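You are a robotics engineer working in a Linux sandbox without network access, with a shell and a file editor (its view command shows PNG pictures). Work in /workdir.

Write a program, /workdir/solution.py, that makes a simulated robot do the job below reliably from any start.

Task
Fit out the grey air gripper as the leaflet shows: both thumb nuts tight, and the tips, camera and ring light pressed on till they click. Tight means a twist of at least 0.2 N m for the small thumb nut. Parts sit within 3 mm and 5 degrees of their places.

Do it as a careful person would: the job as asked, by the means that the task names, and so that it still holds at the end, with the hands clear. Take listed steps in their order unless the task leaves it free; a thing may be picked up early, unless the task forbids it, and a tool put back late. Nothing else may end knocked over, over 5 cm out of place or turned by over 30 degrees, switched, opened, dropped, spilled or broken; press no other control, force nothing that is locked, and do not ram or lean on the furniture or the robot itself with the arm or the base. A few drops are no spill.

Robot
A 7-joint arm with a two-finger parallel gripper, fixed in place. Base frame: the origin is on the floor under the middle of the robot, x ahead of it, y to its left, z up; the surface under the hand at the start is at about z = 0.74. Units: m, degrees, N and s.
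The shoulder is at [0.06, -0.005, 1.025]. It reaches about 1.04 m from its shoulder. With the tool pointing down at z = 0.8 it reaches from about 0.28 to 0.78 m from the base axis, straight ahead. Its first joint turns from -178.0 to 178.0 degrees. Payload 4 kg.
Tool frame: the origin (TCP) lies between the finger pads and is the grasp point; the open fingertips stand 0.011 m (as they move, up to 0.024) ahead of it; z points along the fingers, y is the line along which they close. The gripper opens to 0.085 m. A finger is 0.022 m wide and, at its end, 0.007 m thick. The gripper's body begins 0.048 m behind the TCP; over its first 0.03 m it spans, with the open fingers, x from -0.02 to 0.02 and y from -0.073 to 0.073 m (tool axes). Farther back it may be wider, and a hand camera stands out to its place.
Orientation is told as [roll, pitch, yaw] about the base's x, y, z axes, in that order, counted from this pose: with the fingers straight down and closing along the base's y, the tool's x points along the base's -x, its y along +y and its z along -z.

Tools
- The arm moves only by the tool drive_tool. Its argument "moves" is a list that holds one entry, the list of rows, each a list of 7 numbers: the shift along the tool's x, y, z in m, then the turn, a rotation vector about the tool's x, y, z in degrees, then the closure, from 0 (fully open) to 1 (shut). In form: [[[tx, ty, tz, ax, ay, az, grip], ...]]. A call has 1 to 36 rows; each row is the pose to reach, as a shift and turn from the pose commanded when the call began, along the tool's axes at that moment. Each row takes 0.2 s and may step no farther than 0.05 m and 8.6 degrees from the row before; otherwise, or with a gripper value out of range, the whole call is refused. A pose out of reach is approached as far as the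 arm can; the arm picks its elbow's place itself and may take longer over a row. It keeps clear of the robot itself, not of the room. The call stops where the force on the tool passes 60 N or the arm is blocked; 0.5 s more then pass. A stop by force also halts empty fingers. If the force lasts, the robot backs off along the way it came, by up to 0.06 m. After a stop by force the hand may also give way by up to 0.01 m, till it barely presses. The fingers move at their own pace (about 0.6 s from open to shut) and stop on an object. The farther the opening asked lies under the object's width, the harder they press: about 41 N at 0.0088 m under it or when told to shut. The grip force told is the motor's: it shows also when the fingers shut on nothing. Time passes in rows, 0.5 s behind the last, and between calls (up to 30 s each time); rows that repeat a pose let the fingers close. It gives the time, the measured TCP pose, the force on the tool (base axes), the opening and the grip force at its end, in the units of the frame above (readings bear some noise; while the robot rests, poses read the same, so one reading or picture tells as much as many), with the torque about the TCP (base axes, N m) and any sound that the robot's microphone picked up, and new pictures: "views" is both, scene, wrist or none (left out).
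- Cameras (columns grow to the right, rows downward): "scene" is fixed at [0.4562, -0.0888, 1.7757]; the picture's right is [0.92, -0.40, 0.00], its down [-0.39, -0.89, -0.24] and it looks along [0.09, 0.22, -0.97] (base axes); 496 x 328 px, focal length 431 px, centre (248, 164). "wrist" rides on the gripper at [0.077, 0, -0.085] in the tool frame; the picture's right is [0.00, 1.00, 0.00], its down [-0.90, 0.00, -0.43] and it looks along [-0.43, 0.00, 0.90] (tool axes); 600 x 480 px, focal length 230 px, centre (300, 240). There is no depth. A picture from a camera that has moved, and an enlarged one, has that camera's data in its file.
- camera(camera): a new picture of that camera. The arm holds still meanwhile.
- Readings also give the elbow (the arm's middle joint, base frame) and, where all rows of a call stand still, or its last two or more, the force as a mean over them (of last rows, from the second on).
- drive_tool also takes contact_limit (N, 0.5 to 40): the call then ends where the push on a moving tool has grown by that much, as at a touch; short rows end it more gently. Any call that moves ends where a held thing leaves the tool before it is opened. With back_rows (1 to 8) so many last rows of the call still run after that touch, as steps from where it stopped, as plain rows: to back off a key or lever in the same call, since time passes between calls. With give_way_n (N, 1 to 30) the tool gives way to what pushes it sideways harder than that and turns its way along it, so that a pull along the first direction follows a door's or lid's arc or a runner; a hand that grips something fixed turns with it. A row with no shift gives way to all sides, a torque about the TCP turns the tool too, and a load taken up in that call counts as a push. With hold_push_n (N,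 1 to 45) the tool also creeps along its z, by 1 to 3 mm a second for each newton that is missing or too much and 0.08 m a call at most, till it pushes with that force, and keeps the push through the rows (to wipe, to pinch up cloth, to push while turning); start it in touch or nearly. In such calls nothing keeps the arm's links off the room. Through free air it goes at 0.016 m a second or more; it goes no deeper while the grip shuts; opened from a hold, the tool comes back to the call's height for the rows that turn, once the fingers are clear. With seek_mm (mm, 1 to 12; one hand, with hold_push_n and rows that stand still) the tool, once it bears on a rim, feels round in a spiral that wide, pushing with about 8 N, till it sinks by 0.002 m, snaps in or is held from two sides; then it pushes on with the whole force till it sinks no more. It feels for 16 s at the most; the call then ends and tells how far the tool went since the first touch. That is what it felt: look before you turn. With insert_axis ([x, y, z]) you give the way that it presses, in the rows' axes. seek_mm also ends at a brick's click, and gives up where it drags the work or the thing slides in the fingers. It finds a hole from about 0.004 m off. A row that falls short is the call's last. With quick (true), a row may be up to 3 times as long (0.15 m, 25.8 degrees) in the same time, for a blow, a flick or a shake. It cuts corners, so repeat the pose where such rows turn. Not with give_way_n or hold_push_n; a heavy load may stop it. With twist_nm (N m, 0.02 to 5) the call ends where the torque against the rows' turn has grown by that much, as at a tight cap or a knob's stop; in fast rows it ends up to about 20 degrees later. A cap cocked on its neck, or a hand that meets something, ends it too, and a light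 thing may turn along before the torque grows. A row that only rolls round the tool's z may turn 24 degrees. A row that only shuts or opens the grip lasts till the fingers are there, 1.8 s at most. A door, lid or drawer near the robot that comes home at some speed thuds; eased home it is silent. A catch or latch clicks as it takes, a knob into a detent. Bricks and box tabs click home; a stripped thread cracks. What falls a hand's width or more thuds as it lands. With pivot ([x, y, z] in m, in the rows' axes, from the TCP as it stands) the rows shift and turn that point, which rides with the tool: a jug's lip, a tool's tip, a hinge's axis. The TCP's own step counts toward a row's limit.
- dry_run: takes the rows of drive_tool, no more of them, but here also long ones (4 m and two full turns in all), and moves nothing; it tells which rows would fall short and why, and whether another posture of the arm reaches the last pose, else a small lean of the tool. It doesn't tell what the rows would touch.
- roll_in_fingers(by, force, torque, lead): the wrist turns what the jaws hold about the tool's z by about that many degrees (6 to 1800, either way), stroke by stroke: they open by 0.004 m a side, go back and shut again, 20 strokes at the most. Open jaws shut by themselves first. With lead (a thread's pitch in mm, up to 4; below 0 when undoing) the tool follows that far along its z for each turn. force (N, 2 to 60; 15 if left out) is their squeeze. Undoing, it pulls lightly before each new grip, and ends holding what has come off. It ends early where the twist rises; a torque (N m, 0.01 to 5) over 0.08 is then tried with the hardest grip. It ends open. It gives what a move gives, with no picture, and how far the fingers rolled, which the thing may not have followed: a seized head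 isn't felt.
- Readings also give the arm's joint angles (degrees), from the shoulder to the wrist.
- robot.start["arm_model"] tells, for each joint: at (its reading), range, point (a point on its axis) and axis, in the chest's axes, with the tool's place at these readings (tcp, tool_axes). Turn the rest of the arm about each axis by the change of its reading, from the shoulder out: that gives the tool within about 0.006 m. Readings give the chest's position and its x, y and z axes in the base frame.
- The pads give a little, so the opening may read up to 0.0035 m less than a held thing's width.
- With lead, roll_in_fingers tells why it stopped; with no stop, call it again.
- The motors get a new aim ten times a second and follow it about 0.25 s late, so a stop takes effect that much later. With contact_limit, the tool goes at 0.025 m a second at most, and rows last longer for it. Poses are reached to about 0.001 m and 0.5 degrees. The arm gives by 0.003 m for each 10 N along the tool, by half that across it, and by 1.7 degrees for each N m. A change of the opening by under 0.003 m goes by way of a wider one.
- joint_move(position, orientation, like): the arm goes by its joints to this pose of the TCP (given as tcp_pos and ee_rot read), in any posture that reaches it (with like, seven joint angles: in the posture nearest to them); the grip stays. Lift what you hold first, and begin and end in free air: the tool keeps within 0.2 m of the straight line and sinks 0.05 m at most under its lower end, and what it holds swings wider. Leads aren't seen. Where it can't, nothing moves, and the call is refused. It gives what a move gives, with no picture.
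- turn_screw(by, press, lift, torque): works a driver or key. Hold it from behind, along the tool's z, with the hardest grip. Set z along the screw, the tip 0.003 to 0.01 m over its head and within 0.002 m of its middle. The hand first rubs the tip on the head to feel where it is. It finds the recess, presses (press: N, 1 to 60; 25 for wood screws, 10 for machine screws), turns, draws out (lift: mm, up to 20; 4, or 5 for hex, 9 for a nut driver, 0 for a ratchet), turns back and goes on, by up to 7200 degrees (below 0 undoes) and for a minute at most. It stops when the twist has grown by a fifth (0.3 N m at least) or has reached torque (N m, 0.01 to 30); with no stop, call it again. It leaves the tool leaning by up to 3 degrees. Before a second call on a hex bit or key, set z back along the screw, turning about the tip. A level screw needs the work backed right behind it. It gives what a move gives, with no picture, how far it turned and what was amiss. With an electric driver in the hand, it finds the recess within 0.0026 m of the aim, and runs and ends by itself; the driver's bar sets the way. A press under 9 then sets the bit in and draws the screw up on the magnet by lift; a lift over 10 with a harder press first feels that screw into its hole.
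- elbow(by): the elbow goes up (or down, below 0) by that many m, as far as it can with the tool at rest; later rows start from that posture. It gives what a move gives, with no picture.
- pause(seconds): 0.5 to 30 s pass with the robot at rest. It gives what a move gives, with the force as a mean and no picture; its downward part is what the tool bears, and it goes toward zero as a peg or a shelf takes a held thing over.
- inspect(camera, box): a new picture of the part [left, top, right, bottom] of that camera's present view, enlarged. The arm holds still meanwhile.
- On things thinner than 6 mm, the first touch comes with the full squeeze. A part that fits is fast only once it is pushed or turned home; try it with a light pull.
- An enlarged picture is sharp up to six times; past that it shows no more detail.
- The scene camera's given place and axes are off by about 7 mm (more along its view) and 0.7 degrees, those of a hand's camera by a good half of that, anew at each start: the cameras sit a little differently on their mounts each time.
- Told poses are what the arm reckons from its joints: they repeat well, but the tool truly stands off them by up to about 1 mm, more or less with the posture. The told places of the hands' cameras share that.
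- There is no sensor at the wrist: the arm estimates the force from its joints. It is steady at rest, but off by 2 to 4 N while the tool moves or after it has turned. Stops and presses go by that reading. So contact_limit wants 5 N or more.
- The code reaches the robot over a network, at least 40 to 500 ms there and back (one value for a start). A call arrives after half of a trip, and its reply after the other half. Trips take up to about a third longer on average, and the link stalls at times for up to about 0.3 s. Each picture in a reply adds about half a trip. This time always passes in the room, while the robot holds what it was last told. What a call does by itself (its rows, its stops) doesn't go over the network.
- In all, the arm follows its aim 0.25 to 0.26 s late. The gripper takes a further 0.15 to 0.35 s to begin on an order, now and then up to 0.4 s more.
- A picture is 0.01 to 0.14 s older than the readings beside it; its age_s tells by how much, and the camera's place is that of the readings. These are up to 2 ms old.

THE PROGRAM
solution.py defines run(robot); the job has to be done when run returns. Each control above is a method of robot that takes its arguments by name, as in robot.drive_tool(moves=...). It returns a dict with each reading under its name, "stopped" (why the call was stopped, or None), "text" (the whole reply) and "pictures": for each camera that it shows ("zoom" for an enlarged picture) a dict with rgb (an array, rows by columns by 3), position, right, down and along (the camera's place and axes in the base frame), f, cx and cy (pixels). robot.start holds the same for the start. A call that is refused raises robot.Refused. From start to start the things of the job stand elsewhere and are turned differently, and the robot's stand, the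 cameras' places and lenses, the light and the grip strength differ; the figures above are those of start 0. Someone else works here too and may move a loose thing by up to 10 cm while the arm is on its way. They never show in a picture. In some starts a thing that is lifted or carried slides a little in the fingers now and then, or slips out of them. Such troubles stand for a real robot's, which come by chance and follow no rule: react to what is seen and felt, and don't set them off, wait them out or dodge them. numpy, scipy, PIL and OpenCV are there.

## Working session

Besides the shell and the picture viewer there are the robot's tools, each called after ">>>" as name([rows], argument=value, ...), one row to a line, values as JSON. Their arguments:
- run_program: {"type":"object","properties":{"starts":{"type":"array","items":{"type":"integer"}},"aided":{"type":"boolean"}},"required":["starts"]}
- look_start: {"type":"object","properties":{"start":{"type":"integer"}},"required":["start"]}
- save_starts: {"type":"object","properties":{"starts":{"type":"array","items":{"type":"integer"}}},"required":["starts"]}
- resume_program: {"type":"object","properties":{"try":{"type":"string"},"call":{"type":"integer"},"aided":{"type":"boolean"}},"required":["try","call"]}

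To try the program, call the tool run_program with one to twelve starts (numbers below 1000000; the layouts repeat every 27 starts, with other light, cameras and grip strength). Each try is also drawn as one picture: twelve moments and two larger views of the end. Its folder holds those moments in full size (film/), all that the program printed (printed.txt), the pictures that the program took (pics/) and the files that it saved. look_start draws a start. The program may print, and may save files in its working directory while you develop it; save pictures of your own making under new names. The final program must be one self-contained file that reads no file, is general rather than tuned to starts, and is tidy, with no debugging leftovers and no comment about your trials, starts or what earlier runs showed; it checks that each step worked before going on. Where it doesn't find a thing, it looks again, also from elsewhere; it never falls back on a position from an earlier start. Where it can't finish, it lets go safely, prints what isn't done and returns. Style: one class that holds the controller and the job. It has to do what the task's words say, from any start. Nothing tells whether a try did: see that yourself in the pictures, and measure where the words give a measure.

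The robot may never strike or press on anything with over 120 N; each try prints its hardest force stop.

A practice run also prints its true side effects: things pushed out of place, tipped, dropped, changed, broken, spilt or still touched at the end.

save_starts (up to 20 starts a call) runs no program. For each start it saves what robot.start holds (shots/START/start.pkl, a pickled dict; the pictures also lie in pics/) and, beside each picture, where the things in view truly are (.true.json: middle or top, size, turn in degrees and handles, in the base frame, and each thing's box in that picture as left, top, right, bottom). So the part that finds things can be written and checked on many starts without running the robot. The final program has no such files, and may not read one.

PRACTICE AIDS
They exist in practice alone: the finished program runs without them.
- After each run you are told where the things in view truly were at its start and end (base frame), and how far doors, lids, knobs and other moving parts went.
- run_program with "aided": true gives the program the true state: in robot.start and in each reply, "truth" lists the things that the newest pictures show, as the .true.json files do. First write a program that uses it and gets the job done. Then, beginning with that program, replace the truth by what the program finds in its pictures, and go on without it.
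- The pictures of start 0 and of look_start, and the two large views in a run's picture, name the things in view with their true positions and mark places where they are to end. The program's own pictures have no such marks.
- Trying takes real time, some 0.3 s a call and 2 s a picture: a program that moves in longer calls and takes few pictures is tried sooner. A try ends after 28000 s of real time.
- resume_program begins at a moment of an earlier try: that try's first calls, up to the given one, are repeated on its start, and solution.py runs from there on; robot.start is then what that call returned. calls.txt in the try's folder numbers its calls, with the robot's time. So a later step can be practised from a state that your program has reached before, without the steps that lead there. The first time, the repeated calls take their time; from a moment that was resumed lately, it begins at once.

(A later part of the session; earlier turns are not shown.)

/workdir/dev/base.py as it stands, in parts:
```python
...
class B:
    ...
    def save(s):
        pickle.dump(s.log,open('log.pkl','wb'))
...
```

>>> run_program(starts=[312,313,314,315,316,317,318,319,320,321,322,323])

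```text
start 312: the program ran to its end; ended at 742 s after 282 calls; force stops 0; side effects: none; picture: runs/048_start312/film.png
truly, at the start (base frame, m): gripper finger middle [0.68, -0.231, 0.773], turned 111.0 degrees; gripper finger middle [0.42, -0.325, 0.773], turned 138.0 degrees; small thumb nut middle [0.736, 0.215, 0.747], turned -166.0 degrees; rubber tip middle [0.446, 0.035, 0.753], turned -129.0 degrees; small thumb nut middle [0.505, -0.058, 0.747], turned 125.0 degrees; rubber tip middle [0.717, -0.157, 0.753], turned 146.0 degrees; small camera middle [0.779, 0.137, 0.767], turned -154.0 degrees; ring light middle [0.515, -0.24, 0.746], turned -8.0 degrees
truly, at the end (base frame, m): gripper finger middle [0.6, -0.052, 0.868], turned 90.0 degrees; gripper finger middle [0.6, -0.148, 0.868], turned -90.0 degrees; small thumb nut middle [0.6, -0.166, 0.85], turned 24.0 degrees; rubber tip middle [0.6, -0.078, 0.903], turned -130.0 degrees; small thumb nut middle [0.6, -0.034, 0.85], turned 97.0 degrees; rubber tip middle [0.6, -0.122, 0.903], turned 149.0 degrees; small camera middle [0.538, -0.1, 0.823], turned -90.0 degrees; ring light middle [0.538, -0.1, 0.842], turned -5.0 degrees; leaflet middle [0.907, -0.17, 0.873], turned -84.0 degrees
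Setback: the thumb nut slipped
Setback: the camera slipped
The air gripper is fitted out.

start 313: the program ran to its end; ended at 713 s after 281 calls; force stops 0; side effects: none; picture: runs/048_start313/film.png
truly, at the start (base frame, m): gripper finger middle [0.498, 0.071, 0.773], turned 99.0 degrees; gripper finger middle [0.708, -0.006, 0.773], turned -67.0 degrees; small thumb nut middle [0.615, 0.398, 0.747], turned -136.0 degrees; rubber tip middle [0.648, 0.236, 0.753], turned -5.0 degrees; small thumb nut middle [0.588, -0.194, 0.747], turned -47.0 degrees; rubber tip middle [0.579, -0.074, 0.753], turned -140.0 degrees; small camera middle [0.631, 0.295, 0.767], turned -114.0 degrees; ring light middle [0.411, -0.111, 0.746], turned -178.0 degrees
truly, at the end (base frame, m): gripper finger middle [0.65, 0.148, 0.868], turned 90.0 degrees; gripper finger middle [0.65, 0.052, 0.868], turned -90.0 degrees; small thumb nut middle [0.65, 0.166, 0.85], turned -154.0 degrees; rubber tip middle [0.65, 0.122, 0.903], turned -63.0 degrees; small thumb nut middle [0.65, 0.034, 0.85], turned -39.0 degrees; rubber tip middle [0.65, 0.078, 0.903], turned -142.0 degrees; small camera middle [0.588, 0.1, 0.823], turned -90.0 degrees; ring light middle [0.588, 0.1, 0.842], turned 180.0 degrees; leaflet middle [0.92, 0.106, 0.873], turned -94.0 degrees
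The air gripper is fitted out.

start 314: the program ran to its end; ended at 628 s after 277 calls; force stops 0; side effects: none; picture: runs/048_start314/film.png
truly, at the start (base frame, m): gripper finger middle [0.437, -0.294, 0.773], turned -167.0 degrees; gripper finger middle [0.284, -0.797, 0.773], turned -123.0 degrees; small thumb nut middle [0.482, -0.351, 0.747], turned -132.0 degrees; rubber tip middle [0.582, -0.383, 0.753], turned 161.0 degrees; small thumb nut middle [0.421, -0.555, 0.747], turned 31.0 degrees; rubber tip middle [0.2, -0.612, 0.753], turned 37.0 degrees; small camera middle [0.693, -0.355, 0.767], turned -135.0 degrees; ring light middle [0.342, -0.408, 0.746], turned -23.0 degrees
truly, at the end (base frame, m): gripper finger middle [0.426, -0.493, 0.868], turned -135.0 degrees; gripper finger middle [0.494, -0.426, 0.868], turned 45.0 degrees; small thumb nut middle [0.506, -0.413, 0.85], turned -159.0 degrees; rubber tip middle [0.475, -0.444, 0.903], turned 129.0 degrees; small thumb nut middle [0.413, -0.506, 0.85], turned 9.0 degrees; rubber tip middle [0.444, -0.475, 0.903], turned 33.0 degrees; small camera middle [0.416, -0.416, 0.823], turned -134.0 degrees; ring light middle [0.416, -0.416, 0.842], turned -27.0 degrees; leaflet middle [0.586, -0.764, 0.873], turned -128.0 degrees
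Setback: the finger slipped
Setback: the finger slipped
Setback: the finger slipped
The air gripper is fitted out.

start 315: the program ran to its end; ended at 591 s after 241 calls; force stops 0; side effects: none; picture: runs/048_start315/film.png
truly, at the start (base frame, m): gripper finger middle [0.535, -0.009, 0.773], turned 124.0 degrees; gripper finger middle [0.459, -0.303, 0.773], turned -59.0 degrees; small thumb nut middle [0.653, 0.114, 0.747], turned 73.0 degrees; rubber tip middle [0.607, 0.007, 0.753], turned -81.0 degrees; small thumb nut middle [0.638, -0.327, 0.747], turned -39.0 degrees; rubber tip middle [0.613, -0.383, 0.753], turned 86.0 degrees; small camera middle [0.721, 0.127, 0.767], turned 18.0 degrees; ring light middle [0.417, -0.172, 0.746], turned -167.0 degrees
truly, at the end (base frame, m): gripper finger middle [0.6, -0.052, 0.868], turned 90.0 degrees; gripper finger middle [0.6, -0.148, 0.868], turned -90.0 degrees; small thumb nut middle [0.6, -0.034, 0.85], turned 51.0 degrees; rubber tip middle [0.6, -0.078, 0.903], turned -82.0 degrees; small thumb nut middle [0.6, -0.166, 0.85], turned -45.0 degrees; rubber tip middle [0.6, -0.122, 0.903], turned 85.0 degrees; small camera middle [0.538, -0.1, 0.823], turned -1.0 degrees; ring light middle [0.538, -0.1, 0.842], turned -168.0 degrees; leaflet middle [0.899, -0.192, 0.873], turned -84.0 degrees
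The air gripper is fitted out.

start 316: the program ran to its end; ended at 621 s after 278 calls; force stops 0; side effects: none; picture: runs/048_start316/film.png
truly, at the start (base frame, m): gripper finger middle [0.637, 0.314, 0.773], turned 125.0 degrees; gripper finger middle [0.559, 0.095, 0.773], turned 19.0 degrees; small thumb nut middle [0.56, 0.246, 0.747], turned -180.0 degrees; rubber tip middle [0.412, 0.237, 0.753], turned 138.0 degrees; small thumb nut middle [0.644, -0.05, 0.747], turned 161.0 degrees; rubber tip middle [0.62, -0.008, 0.753], turned -75.0 degrees; small camera middle [0.641, 0.229, 0.767], turned 157.0 degrees; ring light middle [0.533, -0.086, 0.746], turned 99.0 degrees
truly, at the end (base frame, m): gripper finger middle [0.65, 0.052, 0.868], turned -90.0 degrees; gripper finger middle [0.65, 0.148, 0.868], turned 91.0 degrees; small thumb nut middle [0.65, 0.166, 0.85], turned -169.0 degrees; rubber tip middle [0.651, 0.122, 0.903], turned 138.0 degrees; small thumb nut middle [0.65, 0.034, 0.85], turned 141.0 degrees; rubber tip middle [0.65, 0.078, 0.903], turned -76.0 degrees; small camera middle [0.588, 0.1, 0.823], turned -179.0 degrees; ring light middle [0.588, 0.1, 0.842], turned 102.0 degrees; leaflet middle [0.882, 0.149, 0.873], turned -83.0 degrees
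The air gripper is fitted out.

start 317: the program ran to its end; ended at 674 s after 326 calls; force stops 0; side effects: none; picture: runs/048_start317/film.png
truly, at the start (base frame, m): gripper finger middle [0.674, -0.04, 0.773], turned 30.0 degrees; gripper finger middle [0.73, 0.158, 0.773], turned 44.0 degrees; small thumb nut middle [0.578, -0.116, 0.747], turned -116.0 degrees; rubber tip middle [0.532, 0.188, 0.753], turned 142.0 degrees; small thumb nut middle [0.382, 0.082, 0.747], turned -96.0 degrees; rubber tip middle [0.648, 0.109, 0.753], turned -76.0 degrees; small camera middle [0.609, 0.159, 0.767], turned 159.0 degrees; ring light middle [0.416, -0.289, 0.746], turned 132.0 degrees
truly, at the end (base frame, m): gripper finger middle [0.6, 0.048, 0.868], turned 90.0 degrees; gripper finger middle [0.6, -0.047, 0.868], turned -90.0 degrees; small thumb nut middle [0.6, -0.066, 0.85], turned -136.0 degrees; rubber tip middle [0.6, -0.021, 0.903], turned 142.0 degrees; small thumb nut middle [0.6, 0.066, 0.85], turned -118.0 degrees; rubber tip middle [0.6, 0.022, 0.903], turned -52.0 degrees; small camera middle [0.538, 0.0, 0.823], turned -180.0 degrees; ring light middle [0.538, 0.0, 0.842], turned 135.0 degrees; leaflet middle [0.909, -0.085, 0.873], turned -85.0 degrees
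Setback: the fingers missed the thumb nut
Setback: the ring light slipped
The air gripper is fitted out.

start 318: the program ran to its end; ended at 636 s after 298 calls; force stops 0; side effects: none; picture: runs/048_start318/film.png
truly, at the start (base frame, m): gripper finger middle [0.613, 0.427, 0.773], turned -156.0 degrees; gripper finger middle [0.616, 0.069, 0.773], turned 95.0 degrees; small thumb nut middle [0.557, 0.054, 0.747], turned -95.0 degrees; rubber tip middle [0.462, 0.338, 0.753], turned 99.0 degrees; small thumb nut middle [0.369, -0.014, 0.747], turned -139.0 degrees; rubber tip middle [0.544, 0.196, 0.753], turned 35.0 degrees; small camera middle [0.686, 0.496, 0.767], turned -144.0 degrees; ring light middle [0.7, -0.158, 0.746], turned 45.0 degrees
truly, at the end (base frame, m): gripper finger middle [0.65, 0.102, 0.868], turned -90.0 degrees; gripper finger middle [0.65, 0.198, 0.868], turned 91.0 degrees; small thumb nut middle [0.65, 0.084, 0.85], turned -114.0 degrees; rubber tip middle [0.65, 0.128, 0.903], turned 99.0 degrees; small thumb nut middle [0.65, 0.216, 0.85], turned -143.0 degrees; rubber tip middle [0.65, 0.172, 0.903], turned 29.0 degrees; small camera middle [0.588, 0.15, 0.823], turned -180.0 degrees; ring light middle [0.588, 0.15, 0.842], turned 45.0 degrees; leaflet middle [0.854, 0.179, 0.873], turned -78.0 degrees
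Setback: the thumb nut slipped
The air gripper is fitted out.

start 319: the program ran to its end; ended at 694 s after 279 calls; force stops 0; side effects: none; picture: runs/048_start319/film.png
truly, at the start (base frame, m): gripper finger middle [0.46, -0.031, 0.773], turned -25.0 degrees; gripper finger middle [0.591, -0.161, 0.773], turned -36.0 degrees; small thumb nut middle [0.714, -0.06, 0.747], turned 137.0 degrees; rubber tip middle [0.443, 0.226, 0.753], turned 80.0 degrees; small thumb nut middle [0.663, -0.227, 0.747], turned 80.0 degrees; rubber tip middle [0.424, -0.11, 0.753], turned 43.0 degrees; small camera middle [0.626, 0.115, 0.767], turned -147.0 degrees; ring light middle [0.654, -0.447, 0.746], turned -59.0 degrees
truly, at the end (base frame, m): gripper finger middle [0.65, -0.002, 0.868], turned 91.0 degrees; gripper finger middle [0.65, -0.097, 0.868], turned -91.0 degrees; small thumb nut middle [0.65, 0.016, 0.85], turned 127.0 degrees; rubber tip middle [0.65, -0.028, 0.903], turned 156.0 degrees; small thumb nut middle [0.65, -0.116, 0.85], turned 88.0 degrees; rubber tip middle [0.651, -0.072, 0.903], turned 66.0 degrees; small camera middle [0.588, -0.05, 0.823], turned -180.0 degrees; ring light middle [0.588, -0.05, 0.842], turned -31.0 degrees; leaflet middle [0.866, 0.016, 0.873], turned -94.0 degrees
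Setback: the fingers missed the rubber tip
Setback: the camera slipped
Setback: the ring light slipped
The air gripper is fitted out.

start 320: the program ran to its end; ended at 677 s after 294 calls; force stops 0; side effects: none; picture: runs/048_start320/film.png
truly, at the start (base frame, m): gripper finger middle [0.477, 0.198, 0.773], turned 97.0 degrees; gripper finger middle [0.556, -0.061, 0.773], turned -49.0 degrees; small thumb nut middle [0.428, -0.091, 0.747], turned 124.0 degrees; rubber tip middle [0.479, 0.096, 0.753], turned 126.0 degrees; small thumb nut middle [0.565, -0.242, 0.747], turned 90.0 degrees; rubber tip middle [0.669, -0.261, 0.753], turned 174.0 degrees; small camera middle [0.492, -0.032, 0.767], turned 170.0 degrees; ring light middle [0.674, -0.005, 0.746], turned -20.0 degrees
truly, at the end (base frame, m): gripper finger middle [0.6, 0.048, 0.868], turned 91.0 degrees; gripper finger middle [0.6, -0.048, 0.868], turned -90.0 degrees; small thumb nut middle [0.6, -0.066, 0.85], turned 101.0 degrees; rubber tip middle [0.6, 0.022, 0.903], turned 128.0 degrees; small thumb nut middle [0.6, 0.066, 0.85], turned 96.0 degrees; rubber tip middle [0.6, -0.022, 0.903], turned 178.0 degrees; small camera middle [0.538, 0.0, 0.823], turned 90.0 degrees; ring light middle [0.538, 0.0, 0.842], turned -12.0 degrees; leaflet middle [0.86, 0.076, 0.873], turned -95.0 degrees
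The air gripper is fitted out.

start 321: the program ran to its end; ended at 822 s after 319 calls; force stops 0; side effects: none; picture: runs/048_start321/film.png
truly, at the start (base frame, m): gripper finger middle [0.266, -0.515, 0.773], turned 127.0 degrees; gripper finger middle [0.114, -0.515, 0.773], turned -155.0 degrees; small thumb nut middle [0.382, -0.523, 0.747], turned -24.0 degrees; small thumb nut middle [0.263, -0.615, 0.747], turned 54.0 degrees; rubber tip middle [0.047, -0.573, 0.753], turned -9.0 degrees; small camera middle [0.388, -0.639, 0.767], turned -100.0 degrees; ring light middle [-0.036, -0.659, 0.746], turned 66.0 degrees
truly, at the end (base frame, m): gripper finger middle [0.198, -0.65, 0.868], turned 0.0 degrees; gripper finger middle [0.102, -0.65, 0.868], turned -180.0 degrees; small thumb nut middle [0.084, -0.65, 0.85], turned -16.0 degrees; rubber tip middle [0.172, -0.65, 0.903], turned -164.0 degrees; small thumb nut middle [0.216, -0.65, 0.85], turned 26.0 degrees; rubber tip middle [0.128, -0.65, 0.903], turned -8.0 degrees; small camera middle [0.15, -0.588, 0.823], turned -90.0 degrees; ring light middle [0.15, -0.588, 0.842], turned 77.0 degrees; leaflet middle [0.252, -0.878, 0.873], turned 168.0 degrees
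Setback: the fingers missed the thumb nut
Setback: the ring light slipped
The air gripper is fitted out.

start 322: the program ran to its end; ended at 706 s after 322 calls; force stops 0; side effects: none; picture: runs/048_start322/film.png
truly, at the start (base frame, m): gripper finger middle [0.677, 0.346, 0.773], turned -55.0 degrees; gripper finger middle [0.48, -0.287, 0.773], turned -139.0 degrees; small thumb nut middle [0.521, -0.035, 0.747], turned 72.0 degrees; rubber tip middle [0.657, 0.191, 0.753], turned -85.0 degrees; small thumb nut middle [0.632, -0.269, 0.747], turned -100.0 degrees; rubber tip middle [0.717, -0.388, 0.753], turned 100.0 degrees; small camera middle [0.59, 0.065, 0.767], turned 5.0 degrees; ring light middle [0.779, -0.336, 0.746], turned -126.0 degrees
truly, at the end (base frame, m): gripper finger middle [0.65, -0.002, 0.868], turned 90.0 degrees; gripper finger middle [0.65, -0.097, 0.868], turned -89.0 degrees; small thumb nut middle [0.65, 0.016, 0.85], turned 52.0 degrees; rubber tip middle [0.65, -0.028, 0.903], turned 6.0 degrees; small thumb nut middle [0.65, -0.116, 0.85], turned -92.0 degrees; rubber tip middle [0.65, -0.071, 0.903], turned 117.0 degrees; small camera middle [0.588, -0.05, 0.823], turned 0.0 degrees; ring light middle [0.588, -0.05, 0.842], turned -125.0 degrees
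The air gripper is fitted out.

start 323: the program ran to its end; ended at 567 s after 240 calls; force stops 0; side effects: none; picture: runs/048_start323/film.png
truly, at the start (base frame, m): gripper finger middle [0.424, 0.234, 0.773], turned -102.0 degrees; gripper finger middle [0.64, -0.139, 0.773], turned 32.0 degrees; small thumb nut middle [0.667, -0.058, 0.747], turned 21.0 degrees; rubber tip middle [0.454, -0.077, 0.753], turned 15.0 degrees; small thumb nut middle [0.715, 0.03, 0.747], turned 134.0 degrees; rubber tip middle [0.633, -0.213, 0.753], turned 11.0 degrees; small camera middle [0.635, 0.117, 0.767], turned 35.0 degrees; ring light middle [0.509, -0.046, 0.746], turned -54.0 degrees
truly, at the end (base frame, m): gripper finger middle [0.6, -0.048, 0.868], turned -90.0 degrees; gripper finger middle [0.6, 0.048, 0.868], turned 90.0 degrees; small thumb nut middle [0.6, 0.066, 0.85], turned 29.0 degrees; rubber tip middle [0.6, -0.022, 0.903], turned 30.0 degrees; small thumb nut middle [0.6, -0.066, 0.85], turned 125.0 degrees; rubber tip middle [0.6, 0.022, 0.904], turned 15.0 degrees; small camera middle [0.538, 0.0, 0.823], turned 90.0 degrees; ring light middle [0.538, 0.0, 0.842], turned -68.0 degrees; leaflet middle [0.859, 0.079, 0.873], turned -92.0 degrees
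Setback: the finger slipped
The air gripper is fitted out.
```

View /workdir/runs/048_start319/film.png

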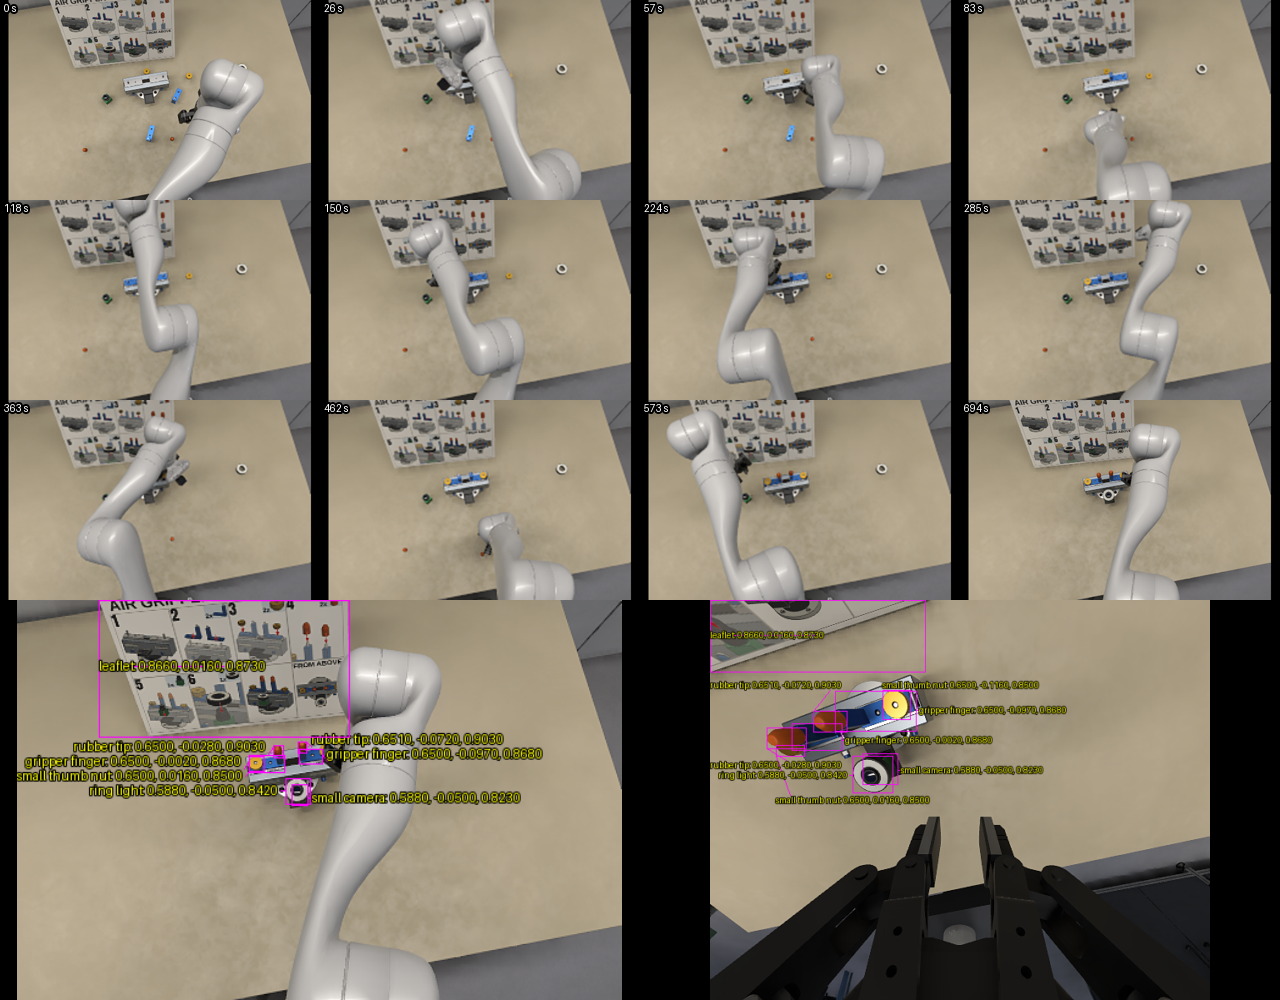

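```bash
cd /workdir/runs; ls 048_start319 048_start319/film; grep -n "roll_in" 048_start319/calls.txt | cut -c1-300; tail -3 048_start319/calls.txt | cut -c1-300; python - <<'E'
import glob
from PIL import Image, ImageDraw
ims=[]
for d in sorted(glob.glob('048_start*')):
    p=sorted(glob.glob(d+'/pics/*.png'))[-1]
    im=Image.open(p).convert('RGB'); im.thumbnail((400,320)); ImageDraw.Draw(im).text((4,4),p,fill=(255,0,0)); ims.append(im)
M=Image.new('RGB',(1600,960))
for i,im in enumerate(ims): M.paste(im,(400*(i%4),320*(i//4)))
M.save('/workdir/m_end048.png')
E
```

```text
048_start319:
calls.txt
film
film.png
pics
printed.txt
solution.py

048_start319/film:
00_0s.png
01_26s.png
02_57s.png
03_83s.png
04_118s.png
05_150s.png
06_224s.png
07_285s.png
08_363s.png
09_462s.png
10_573s.png
11_694s.png
85:85 270.4 s roll_in_fingers
126:126 433.4 s roll_in_fingers
277 690.7 s inspect
278 693.2 s drive_tool
279 693.5 s inspect
```

View /workdir/m_end048.png

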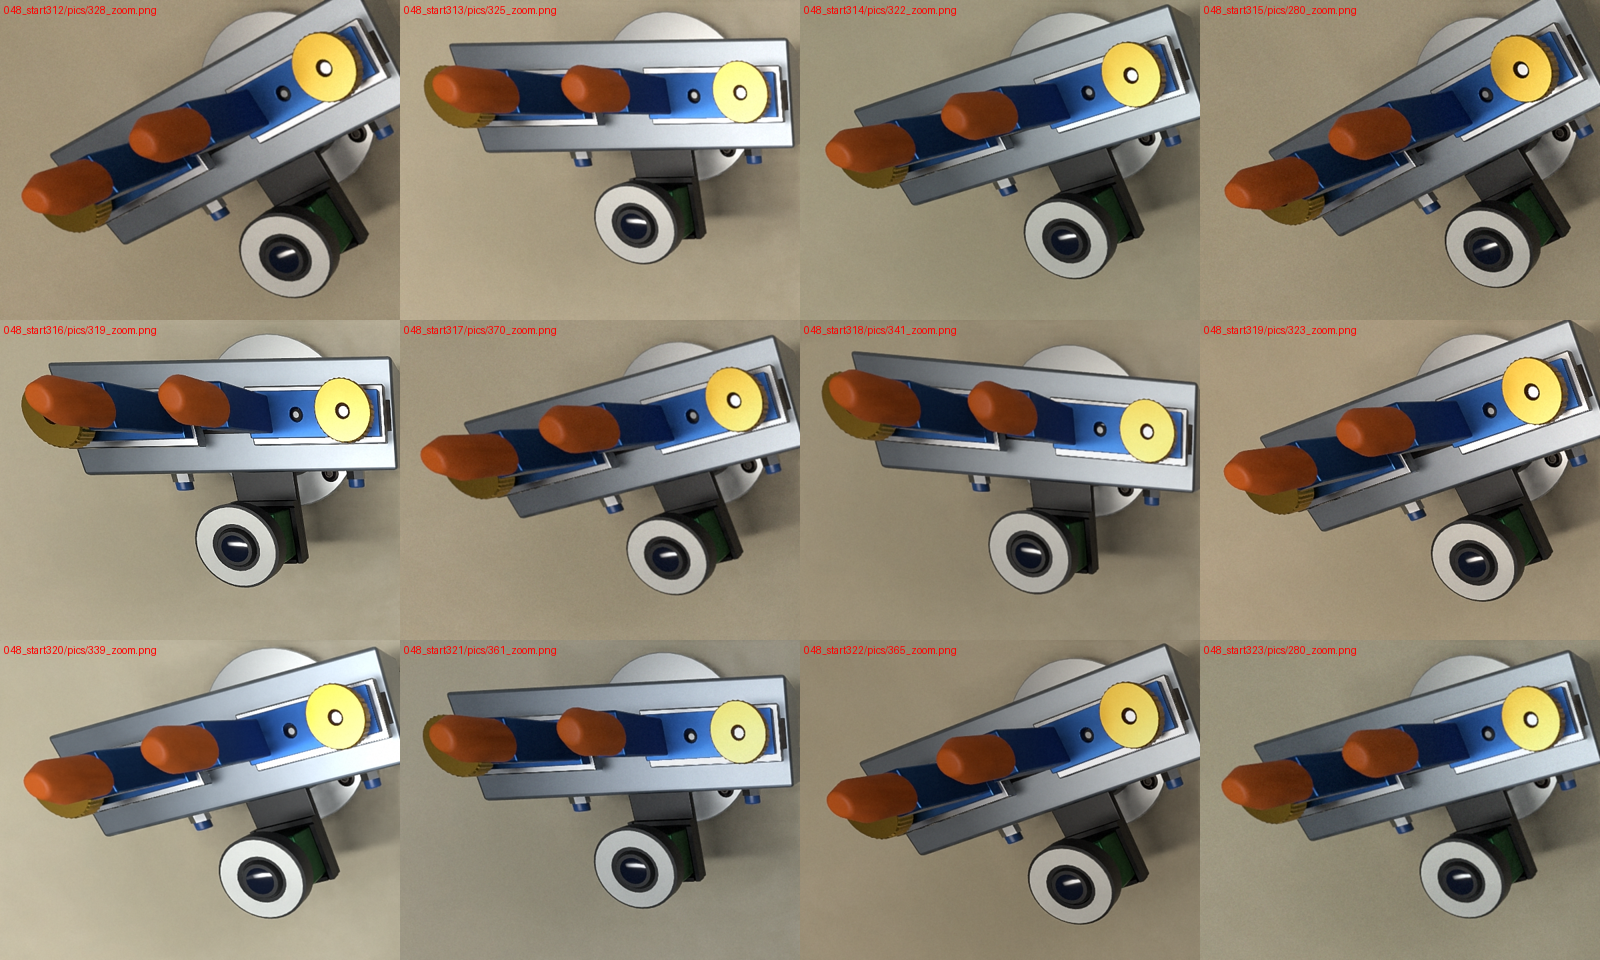

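>>> run_program(starts=[324,325,326,327,328,329,330,331,332,333,334,335])

```text
start 324: the program ran to its end; ended at 792 s after 339 calls; force stops 0; side effects: none; picture: runs/049_start324/film.png
truly, at the start (base frame, m): gripper finger middle [0.683, 0.259, 0.773], turned -82.0 degrees; gripper finger middle [0.566, 0.021, 0.773], turned 177.0 degrees; small thumb nut middle [0.564, 0.263, 0.747], turned -162.0 degrees; rubber tip middle [0.714, -0.04, 0.753], turned -61.0 degrees; small thumb nut middle [0.54, 0.187, 0.747], turned -49.0 degrees; rubber tip middle [0.619, -0.194, 0.753], turned 126.0 degrees; small camera middle [0.447, 0.341, 0.767], turned 50.0 degrees; ring light middle [0.679, -0.21, 0.746], turned 17.0 degrees
truly, at the end (base frame, m): gripper finger middle [0.65, 0.098, 0.868], turned 90.0 degrees; gripper finger middle [0.65, 0.002, 0.868], turned -90.0 degrees; small thumb nut middle [0.65, -0.016, 0.85], turned -155.0 degrees; rubber tip middle [0.65, 0.028, 0.903], turned -63.0 degrees; small thumb nut middle [0.65, 0.116, 0.85], turned -71.0 degrees; rubber tip middle [0.651, 0.072, 0.903], turned 127.0 degrees; small camera middle [0.588, 0.05, 0.823], turned 90.0 degrees; ring light middle [0.588, 0.05, 0.842], turned 19.0 degrees; leaflet middle [0.936, 0.077, 0.873], turned -76.0 degrees
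Setback: the finger slipped
Setback: the camera slipped
The air gripper is fitted out.

start 325: the program ran to its end; ended at 908 s after 369 calls; force stops 0; side effects: none; picture: runs/049_start325/film.png
truly, at the start (base frame, m): gripper finger middle [0.431, 0.318, 0.773], turned -54.0 degrees; gripper finger middle [0.429, 0.071, 0.773], turned 169.0 degrees; small thumb nut middle [0.768, 0.326, 0.747], turned 119.0 degrees; rubber tip middle [0.492, 0.131, 0.753], turned 46.0 degrees; small thumb nut middle [0.519, 0.207, 0.747], turned 151.0 degrees; rubber tip middle [0.457, -0.073, 0.753], turned 42.0 degrees; small camera middle [0.581, 0.471, 0.767], turned -59.0 degrees; ring light middle [0.62, -0.006, 0.746], turned 12.0 degrees
truly, at the end (base frame, m): gripper finger middle [0.6, 0.052, 0.868], turned -91.0 degrees; gripper finger middle [0.6, 0.148, 0.868], turned 90.0 degrees; small thumb nut middle [0.6, 0.034, 0.85], turned 34.0 degrees; rubber tip middle [0.6, 0.122, 0.903], turned 46.0 degrees; small thumb nut middle [0.6, 0.166, 0.85], turned 123.0 degrees; rubber tip middle [0.6, 0.078, 0.903], turned 42.0 degrees; small camera middle [0.538, 0.1, 0.823], turned 0.0 degrees; ring light middle [0.538, 0.1, 0.842], turned -23.0 degrees; leaflet middle [0.856, 0.054, 0.873], turned -75.0 degrees
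Setback: the thumb nut slipped
Setback: the hand can't get at the thumb nut
Setback: the thumb nut slipped
Setback: the thumb nut slipped
Setback: the camera slipped
The air gripper is fitted out.

start 326: the program ran to its end; ended at 686 s after 303 calls; force stops 0; side effects: none; picture: runs/049_start326/film.png
truly, at the start (base frame, m): gripper finger middle [0.69, 0.369, 0.773], turned -33.0 degrees; gripper finger middle [0.595, -0.076, 0.773], turned -153.0 degrees; small thumb nut middle [0.729, -0.033, 0.747], turned 59.0 degrees; rubber tip middle [0.529, 0.235, 0.753], turned 132.0 degrees; small thumb nut middle [0.501, 0.122, 0.747], turned 85.0 degrees; rubber tip middle [0.546, 0.076, 0.753], turned -88.0 degrees; small camera middle [0.394, 0.166, 0.767], turned -142.0 degrees; ring light middle [0.585, -0.154, 0.746], turned -174.0 degrees
truly, at the end (base frame, m): gripper finger middle [0.65, 0.098, 0.868], turned 90.0 degrees; gripper finger middle [0.65, 0.002, 0.868], turned -89.0 degrees; small thumb nut middle [0.65, -0.016, 0.85], turned 37.0 degrees; rubber tip middle [0.649, 0.028, 0.903], turned 130.0 degrees; small thumb nut middle [0.65, 0.116, 0.85], turned 64.0 degrees; rubber tip middle [0.65, 0.072, 0.903], turned -89.0 degrees; small camera middle [0.588, 0.05, 0.823], turned 90.0 degrees; ring light middle [0.588, 0.05, 0.842], turned -173.0 degrees; leaflet middle [0.885, 0.086, 0.873], turned -96.0 degrees
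Setback: the fingers missed the camera
The air gripper is fitted out.

start 327: the program ran to its end; ended at 1047 s after 407 calls; force stops 0; side effects: none; picture: runs/049_start327/film.png
truly, at the start (base frame, m): gripper finger middle [0.569, 0.287, 0.773], turned -144.0 degrees; gripper finger middle [0.499, -0.153, 0.773], turned -76.0 degrees; small thumb nut middle [0.714, 0.067, 0.747], turned -29.0 degrees; rubber tip middle [0.382, 0.002, 0.753], turned 30.0 degrees; small thumb nut middle [0.534, -0.018, 0.747], turned 110.0 degrees; rubber tip middle [0.673, -0.168, 0.753], turned 152.0 degrees; small camera middle [0.498, 0.198, 0.767], turned -115.0 degrees; ring light middle [0.405, -0.11, 0.746], turned 78.0 degrees
truly, at the end (base frame, m): gripper finger middle [0.6, -0.052, 0.868], turned 90.0 degrees; gripper finger middle [0.6, -0.148, 0.868], turned -91.0 degrees; small thumb nut middle [0.6, -0.166, 0.85], turned -42.0 degrees; rubber tip middle [0.6, -0.078, 0.903], turned 90.0 degrees; small thumb nut middle [0.6, -0.034, 0.85], turned 79.0 degrees; rubber tip middle [0.6, -0.122, 0.903], turned 141.0 degrees; small camera middle [0.538, -0.1, 0.823], turned -91.0 degrees; ring light middle [0.538, -0.1, 0.842], turned 74.0 degrees
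Setback: the finger has swivelled in the fingers
Setback: the finger slipped
Setback: the fingers missed the finger
Setback: the finger slipped
The air gripper is fitted out.

start 328: the program ran to its end; ended at 596 s after 248 calls; force stops 0; side effects: none; picture: runs/049_start328/film.png
truly, at the start (base frame, m): gripper finger middle [0.53, 0.374, 0.773], turned 120.0 degrees; gripper finger middle [0.501, 0.148, 0.773], turned 161.0 degrees; small thumb nut middle [0.703, 0.195, 0.747], turned -110.0 degrees; rubber tip middle [0.747, 0.415, 0.753], turned 81.0 degrees; small thumb nut middle [0.597, -0.199, 0.747], turned 10.0 degrees; rubber tip middle [0.443, 0.066, 0.753], turned 53.0 degrees; small camera middle [0.527, 0.039, 0.767], turned -155.0 degrees; ring light middle [0.67, 0.027, 0.746], turned 122.0 degrees
truly, at the end (base frame, m): gripper finger middle [0.6, 0.149, 0.868], turned 90.0 degrees; gripper finger middle [0.6, 0.052, 0.868], turned -90.0 degrees; small thumb nut middle [0.6, 0.166, 0.85], turned -135.0 degrees; rubber tip middle [0.6, 0.123, 0.903], turned 78.0 degrees; small thumb nut middle [0.6, 0.034, 0.85], turned 22.0 degrees; rubber tip middle [0.6, 0.078, 0.903], turned 55.0 degrees; small camera middle [0.538, 0.1, 0.823], turned -180.0 degrees; ring light middle [0.538, 0.1, 0.842], turned 111.0 degrees; leaflet middle [0.853, 0.053, 0.873], turned -85.0 degrees
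The air gripper is fitted out.

start 329: the program ran to its end; ended at 681 s after 309 calls; force stops 0; side effects: none; picture: runs/049_start329/film.png
truly, at the start (base frame, m): gripper finger middle [0.789, 0.313, 0.773], turned -4.0 degrees; gripper finger middle [0.643, -0.355, 0.773], turned -38.0 degrees; small thumb nut middle [0.548, 0.061, 0.747], turned -173.0 degrees; rubber tip middle [0.595, 0.289, 0.753], turned 89.0 degrees; small thumb nut middle [0.557, -0.061, 0.747], turned 152.0 degrees; rubber tip middle [0.653, -0.119, 0.753], turned 30.0 degrees; small camera middle [0.631, -0.038, 0.767], turned 67.0 degrees; ring light middle [0.769, -0.171, 0.746], turned -105.0 degrees
truly, at the end (base frame, m): gripper finger middle [0.7, -0.047, 0.868], turned -90.0 degrees; gripper finger middle [0.7, 0.049, 0.868], turned 91.0 degrees; small thumb nut middle [0.7, 0.066, 0.85], turned 170.0 degrees; rubber tip middle [0.701, 0.023, 0.903], turned 90.0 degrees; small thumb nut middle [0.7, -0.066, 0.85], turned 133.0 degrees; rubber tip middle [0.7, -0.021, 0.903], turned 24.0 degrees; small camera middle [0.638, 0.0, 0.823], turned 0.0 degrees; ring light middle [0.638, 0.0, 0.842], turned -107.0 degrees; leaflet middle [0.979, -0.085, 0.873], turned -80.0 degrees
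The air gripper is fitted out.

start 330: the program ran to its end; ended at 787 s after 313 calls; force stops 0; side effects: none; picture: runs/049_start330/film.png
truly, at the start (base frame, m): gripper finger middle [0.48, 0.201, 0.773], turned 118.0 degrees; gripper finger middle [0.731, -0.151, 0.773], turned -71.0 degrees; small thumb nut middle [0.675, 0.4, 0.747], turned -97.0 degrees; rubber tip middle [0.737, 0.31, 0.753], turned 93.0 degrees; small thumb nut middle [0.549, -0.053, 0.747], turned 165.0 degrees; rubber tip middle [0.553, 0.052, 0.753], turned -179.0 degrees; small camera middle [0.652, 0.153, 0.767], turned -131.0 degrees; ring light middle [0.578, -0.246, 0.746], turned 20.0 degrees
truly, at the end (base frame, m): gripper finger middle [0.6, 0.148, 0.868], turned 90.0 degrees; gripper finger middle [0.6, 0.052, 0.868], turned -90.0 degrees; small thumb nut middle [0.6, 0.166, 0.85], turned -75.0 degrees; rubber tip middle [0.6, 0.122, 0.903], turned 110.0 degrees; small thumb nut middle [0.6, 0.034, 0.85], turned 141.0 degrees; rubber tip middle [0.6, 0.078, 0.903], turned -148.0 degrees; small camera middle [0.538, 0.1, 0.823], turned -90.0 degrees; ring light middle [0.538, 0.1, 0.842], turned 19.0 degrees; leaflet middle [0.92, 0.046, 0.873], turned -85.0 degrees
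The air gripper is fitted out.

start 331: the program ran to its end; ended at 523 s after 212 calls; force stops 0; side effects: none; picture: runs/049_start331/film.png
truly, at the start (base frame, m): gripper finger middle [0.746, 0.137, 0.773], turned -147.0 degrees; gripper finger middle [0.815, -0.181, 0.773], turned -69.0 degrees; small thumb nut middle [0.558, -0.073, 0.747], turned -39.0 degrees; rubber tip middle [0.445, -0.048, 0.753], turned -22.0 degrees; small thumb nut middle [0.574, 0.139, 0.747], turned -6.0 degrees; rubber tip middle [0.549, -0.017, 0.753], turned -33.0 degrees; small camera middle [0.574, 0.229, 0.767], turned -101.0 degrees; ring light middle [0.671, -0.12, 0.746], turned -54.0 degrees
truly, at the end (base frame, m): gripper finger middle [0.65, -0.048, 0.868], turned -90.0 degrees; gripper finger middle [0.65, 0.049, 0.868], turned 90.0 degrees; small thumb nut middle [0.65, -0.066, 0.85], turned -60.0 degrees; rubber tip middle [0.65, 0.023, 0.903], turned -23.0 degrees; small thumb nut middle [0.65, 0.066, 0.85], turned -29.0 degrees; rubber tip middle [0.65, -0.022, 0.903], turned -34.0 degrees; small camera middle [0.588, 0.0, 0.823], turned -90.0 degrees; ring light middle [0.588, 0.0, 0.842], turned -85.0 degrees; leaflet middle [0.966, 0.012, 0.873], turned -89.0 degrees
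The air gripper is fitted out.

start 332: the program ran to its end; ended at 749 s after 294 calls; force stops 0; side effects: none; picture: runs/049_start332/film.png
truly, at the start (base frame, m): gripper finger middle [0.534, 0.185, 0.773], turned -44.0 degrees; gripper finger middle [0.765, 0.216, 0.773], turned -54.0 degrees; small thumb nut middle [0.663, 0.108, 0.747], turned 56.0 degrees; rubber tip middle [0.457, 0.28, 0.753], turned 42.0 degrees; small thumb nut middle [0.639, 0.273, 0.747], turned -155.0 degrees; rubber tip middle [0.667, -0.005, 0.753], turned 81.0 degrees; small camera middle [0.543, 0.294, 0.767], turned 172.0 degrees; ring light middle [0.567, 0.102, 0.746], turned -134.0 degrees
truly, at the end (base frame, m): gripper finger middle [0.7, 0.152, 0.868], turned -90.0 degrees; gripper finger middle [0.7, 0.248, 0.868], turned 90.0 degrees; small thumb nut middle [0.7, 0.134, 0.85], turned 34.0 degrees; rubber tip middle [0.7, 0.222, 0.903], turned 46.0 degrees; small thumb nut middle [0.7, 0.266, 0.85], turned -178.0 degrees; rubber tip middle [0.7, 0.178, 0.903], turned 81.0 degrees; small camera middle [0.638, 0.2, 0.823], turned 180.0 degrees; ring light middle [0.638, 0.2, 0.842], turned -135.0 degrees; leaflet middle [0.98, 0.061, 0.873], turned -102.0 degrees
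The air gripper is fitted out.

start 333: the program ran to its end; ended at 557 s after 242 calls; force stops 0; side effects: none; picture: runs/049_start333/film.png
truly, at the start (base frame, m): gripper finger middle [0.612, 0.321, 0.773], turned 11.0 degrees; gripper finger middle [0.597, -0.222, 0.773], turned -61.0 degrees; small thumb nut middle [0.515, 0.037, 0.747], turned 45.0 degrees; rubber tip middle [0.63, 0.276, 0.753], turned 40.0 degrees; small thumb nut middle [0.513, 0.154, 0.747], turned -27.0 degrees; rubber tip middle [0.539, -0.011, 0.753], turned -171.0 degrees; small camera middle [0.58, 0.125, 0.767], turned -168.0 degrees; ring light middle [0.477, -0.292, 0.746], turned -16.0 degrees
truly, at the end (base frame, m): gripper finger middle [0.65, 0.098, 0.868], turned 90.0 degrees; gripper finger middle [0.65, 0.002, 0.868], turned -90.0 degrees; small thumb nut middle [0.65, -0.016, 0.85], turned 4.0 degrees; rubber tip middle [0.65, 0.072, 0.903], turned 40.0 degrees; small thumb nut middle [0.65, 0.116, 0.85], turned -52.0 degrees; rubber tip middle [0.65, 0.028, 0.903], turned -171.0 degrees; small camera middle [0.588, 0.05, 0.823], turned -180.0 degrees; ring light middle [0.588, 0.05, 0.842], turned -16.0 degrees; leaflet middle [0.875, 0.084, 0.873], turned -74.0 degrees
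The air gripper is fitted out.

start 334: the program ran to its end; ended at 539 s after 211 calls; force stops 0; side effects: none; picture: runs/049_start334/film.png
truly, at the start (base frame, m): gripper finger middle [0.593, 0.041, 0.773], turned -11.0 degrees; gripper finger middle [0.674, -0.024, 0.773], turned 105.0 degrees; small thumb nut middle [0.75, 0.294, 0.747], turned -66.0 degrees; rubber tip middle [0.655, 0.224, 0.753], turned -74.0 degrees; small thumb nut middle [0.629, 0.148, 0.747], turned 31.0 degrees; rubber tip middle [0.776, -0.21, 0.753], turned -103.0 degrees; small camera middle [0.535, 0.186, 0.767], turned -62.0 degrees; ring light middle [0.469, -0.09, 0.746], turned -46.0 degrees
truly, at the end (base frame, m): gripper finger middle [0.7, 0.052, 0.868], turned -91.0 degrees; gripper finger middle [0.7, 0.148, 0.868], turned 90.0 degrees; small thumb nut middle [0.7, 0.034, 0.85], turned -93.0 degrees; rubber tip middle [0.7, 0.122, 0.903], turned -72.0 degrees; small thumb nut middle [0.7, 0.166, 0.85], turned 4.0 degrees; rubber tip middle [0.701, 0.078, 0.903], turned -104.0 degrees; small camera middle [0.638, 0.1, 0.823], turned 0.0 degrees; ring light middle [0.638, 0.1, 0.842], turned -45.0 degrees; leaflet middle [0.967, -0.024, 0.873], turned -106.0 degrees
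The air gripper is fitted out.

start 335: the program ran to its end; ended at 568 s after 228 calls; force stops 0; side effects: none; picture: runs/049_start335/film.png
truly, at the start (base frame, m): gripper finger middle [0.665, -0.254, 0.773], turned -67.0 degrees; gripper finger middle [0.54, -0.336, 0.773], turned -48.0 degrees; small thumb nut middle [0.561, 0.061, 0.747], turned -178.0 degrees; rubber tip middle [0.542, -0.115, 0.753], turned -123.0 degrees; small thumb nut middle [0.567, -0.483, 0.747], turned 141.0 degrees; rubber tip middle [0.481, -0.29, 0.753], turned 127.0 degrees; small camera middle [0.663, -0.094, 0.767], turned 51.0 degrees; ring light middle [0.364, -0.181, 0.746], turned 79.0 degrees
truly, at the end (base frame, m): gripper finger middle [0.6, -0.248, 0.868], turned -90.0 degrees; gripper finger middle [0.6, -0.152, 0.868], turned 90.0 degrees; small thumb nut middle [0.6, -0.134, 0.85], turned 158.0 degrees; rubber tip middle [0.6, -0.177, 0.903], turned -138.0 degrees; small thumb nut middle [0.6, -0.266, 0.85], turned 143.0 degrees; rubber tip middle [0.6, -0.222, 0.903], turned 50.0 degrees; small camera middle [0.538, -0.2, 0.823], turned 90.0 degrees; ring light middle [0.538, -0.2, 0.842], turned 78.0 degrees; leaflet middle [0.871, -0.311, 0.873], turned -73.0 degrees
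The air gripper is fitted out.
```

>>> run_program(starts=[336,337,338])

```text
start 336: the program ran to its end; ended at 692 s after 272 calls; force stops 0; side effects: none; picture: runs/050_start336/film.png
truly, at the start (base frame, m): gripper finger middle [0.506, 0.064, 0.773], turned 77.0 degrees; gripper finger middle [0.671, -0.272, 0.773], turned -50.0 degrees; small thumb nut middle [0.64, 0.115, 0.747], turned 160.0 degrees; rubber tip middle [0.551, 0.142, 0.753], turned 66.0 degrees; rubber tip middle [0.742, -0.307, 0.753], turned -69.0 degrees; small camera middle [0.51, 0.246, 0.767], turned 23.0 degrees; ring light middle [0.656, -0.157, 0.746], turned -154.0 degrees
truly, at the end (base frame, m): gripper finger middle [0.7, 0.048, 0.868], turned 90.0 degrees; gripper finger middle [0.7, -0.047, 0.868], turned -90.0 degrees; small thumb nut middle [0.7, 0.066, 0.85], turned 129.0 degrees; rubber tip middle [0.7, 0.022, 0.903], turned 67.0 degrees; small thumb nut middle [0.7, -0.066, 0.85], turned -141.0 degrees; rubber tip middle [0.7, -0.021, 0.903], turned -68.0 degrees; small camera middle [0.638, 0.0, 0.823], turned 90.0 degrees; ring light middle [0.638, 0.0, 0.842], turned -73.0 degrees; leaflet middle [0.956, -0.088, 0.873], turned -87.0 degrees
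Setback: the thumb nut slipped
Setback: the ring light slipped
The air gripper is fitted out.

start 337: the program ran to its end; ended at 718 s after 340 calls; force stops 0; side effects: none; picture: runs/050_start337/film.png
truly, at the start (base frame, m): gripper finger middle [0.748, 0.217, 0.773], turned -25.0 degrees; gripper finger middle [0.448, 0.08, 0.773], turned 112.0 degrees; small thumb nut middle [0.62, 0.337, 0.747], turned -132.0 degrees; rubber tip middle [0.657, -0.08, 0.753], turned 124.0 degrees; small thumb nut middle [0.664, -0.3, 0.747], turned 104.0 degrees; rubber tip middle [0.583, -0.142, 0.753], turned -65.0 degrees; small camera middle [0.59, 0.14, 0.767], turned -64.0 degrees; ring light middle [0.72, -0.117, 0.746], turned 152.0 degrees
truly, at the end (base frame, m): gripper finger middle [0.65, 0.002, 0.868], turned -90.0 degrees; gripper finger middle [0.65, 0.098, 0.868], turned 90.0 degrees; small thumb nut middle [0.65, 0.116, 0.85], turned -157.0 degrees; rubber tip middle [0.65, 0.028, 0.903], turned 150.0 degrees; small thumb nut middle [0.65, -0.016, 0.85], turned 101.0 degrees; rubber tip middle [0.649, 0.072, 0.903], turned -64.0 degrees; small camera middle [0.588, 0.05, 0.823], turned 0.0 degrees; ring light middle [0.588, 0.05, 0.842], turned 158.0 degrees; leaflet middle [0.93, -0.082, 0.873], turned -103.0 degrees
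Setback: the finger slipped
Setback: the thumb nut slipped
Setback: the camera slipped
The air gripper is fitted out.

start 338: the program ran to its end; ended at 654 s after 313 calls; force stops 0; side effects: none; picture: runs/050_start338/film.png
truly, at the start (base frame, m): gripper finger middle [0.464, 0.252, 0.773], turned 123.0 degrees; gripper finger middle [0.545, 0.188, 0.773], turned 159.0 degrees; small thumb nut middle [0.538, 0.128, 0.747], turned -18.0 degrees; rubber tip middle [0.523, 0.249, 0.753], turned 114.0 degrees; small thumb nut middle [0.696, 0.034, 0.747], turned -28.0 degrees; rubber tip middle [0.62, 0.035, 0.753], turned -95.0 degrees; small camera middle [0.636, 0.402, 0.767], turned -75.0 degrees; ring light middle [0.448, -0.109, 0.746], turned 161.0 degrees
truly, at the end (base frame, m): gripper finger middle [0.65, 0.198, 0.868], turned 91.0 degrees; gripper finger middle [0.65, 0.102, 0.868], turned -90.0 degrees; small thumb nut middle [0.65, 0.084, 0.85], turned -9.0 degrees; rubber tip middle [0.65, 0.172, 0.903], turned 114.0 degrees; small thumb nut middle [0.65, 0.216, 0.85], turned -55.0 degrees; rubber tip middle [0.65, 0.128, 0.903], turned -95.0 degrees; small camera middle [0.588, 0.15, 0.823], turned -180.0 degrees; ring light middle [0.588, 0.15, 0.842], turned 158.0 degrees; leaflet middle [0.931, 0.11, 0.873], turned -90.0 degrees
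Setback: the fingers missed the thumb nut
The air gripper is fitted out.
```

```bash
cd /workdir/runs; D="048_start* 049_start* 050_start*"; for d in $D; do cat $d/printed.txt; done | sort | uniq -c; for k in slipped missed Setback; do echo $k: $(for d in $D; do grep -h $k $d/printed.txt; done | wc -l) in $(for d in $D; do grep -l $k $d/printed.txt; done | wc -l) tries; done; for d in $D; do md5sum < $d/solution.py; done | sort | uniq -c; md5sum ../solution.py; python - <<'E'
import glob
from PIL import Image, ImageDraw
ims=[]
for d in sorted(glob.glob('049_start*')+glob.glob('050_start*')):
    p=sorted(glob.glob(d+'/pics/*.png'))[-1]
    im=Image.open(p).convert('RGB'); im.thumbnail((320,256)); ImageDraw.Draw(im).text((4,4),p,fill=(255,0,0)); ims.append(im)
M=Image.new('RGB',(1600,768))
for i,im in enumerate(ims): M.paste(im,(320*(i%5),256*(i//5)))
M.save('/workdir/m_end049.png')
E
```

```text
      5 Setback: the camera slipped
      1 Setback: the finger has swivelled in the fingers
      8 Setback: the finger slipped
      1 Setback: the fingers missed the camera
      1 Setback: the fingers missed the finger
      1 Setback: the fingers missed the rubber tip
      3 Setback: the fingers missed the thumb nut
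      1 Setback: the hand can't get at the thumb nut
      4 Setback: the ring light slipped
      7 Setback: the thumb nut slipped
     27 The air gripper is fitted out.
slipped: 24 in 12 tries
missed: 6 in 6 tries
Setback: 32 in 14 tries
     27 5e46a4e8b34799a749638bd1b32a80d7  -
5e46a4e8b34799a749638bd1b32a80d7  ../solution.py
```

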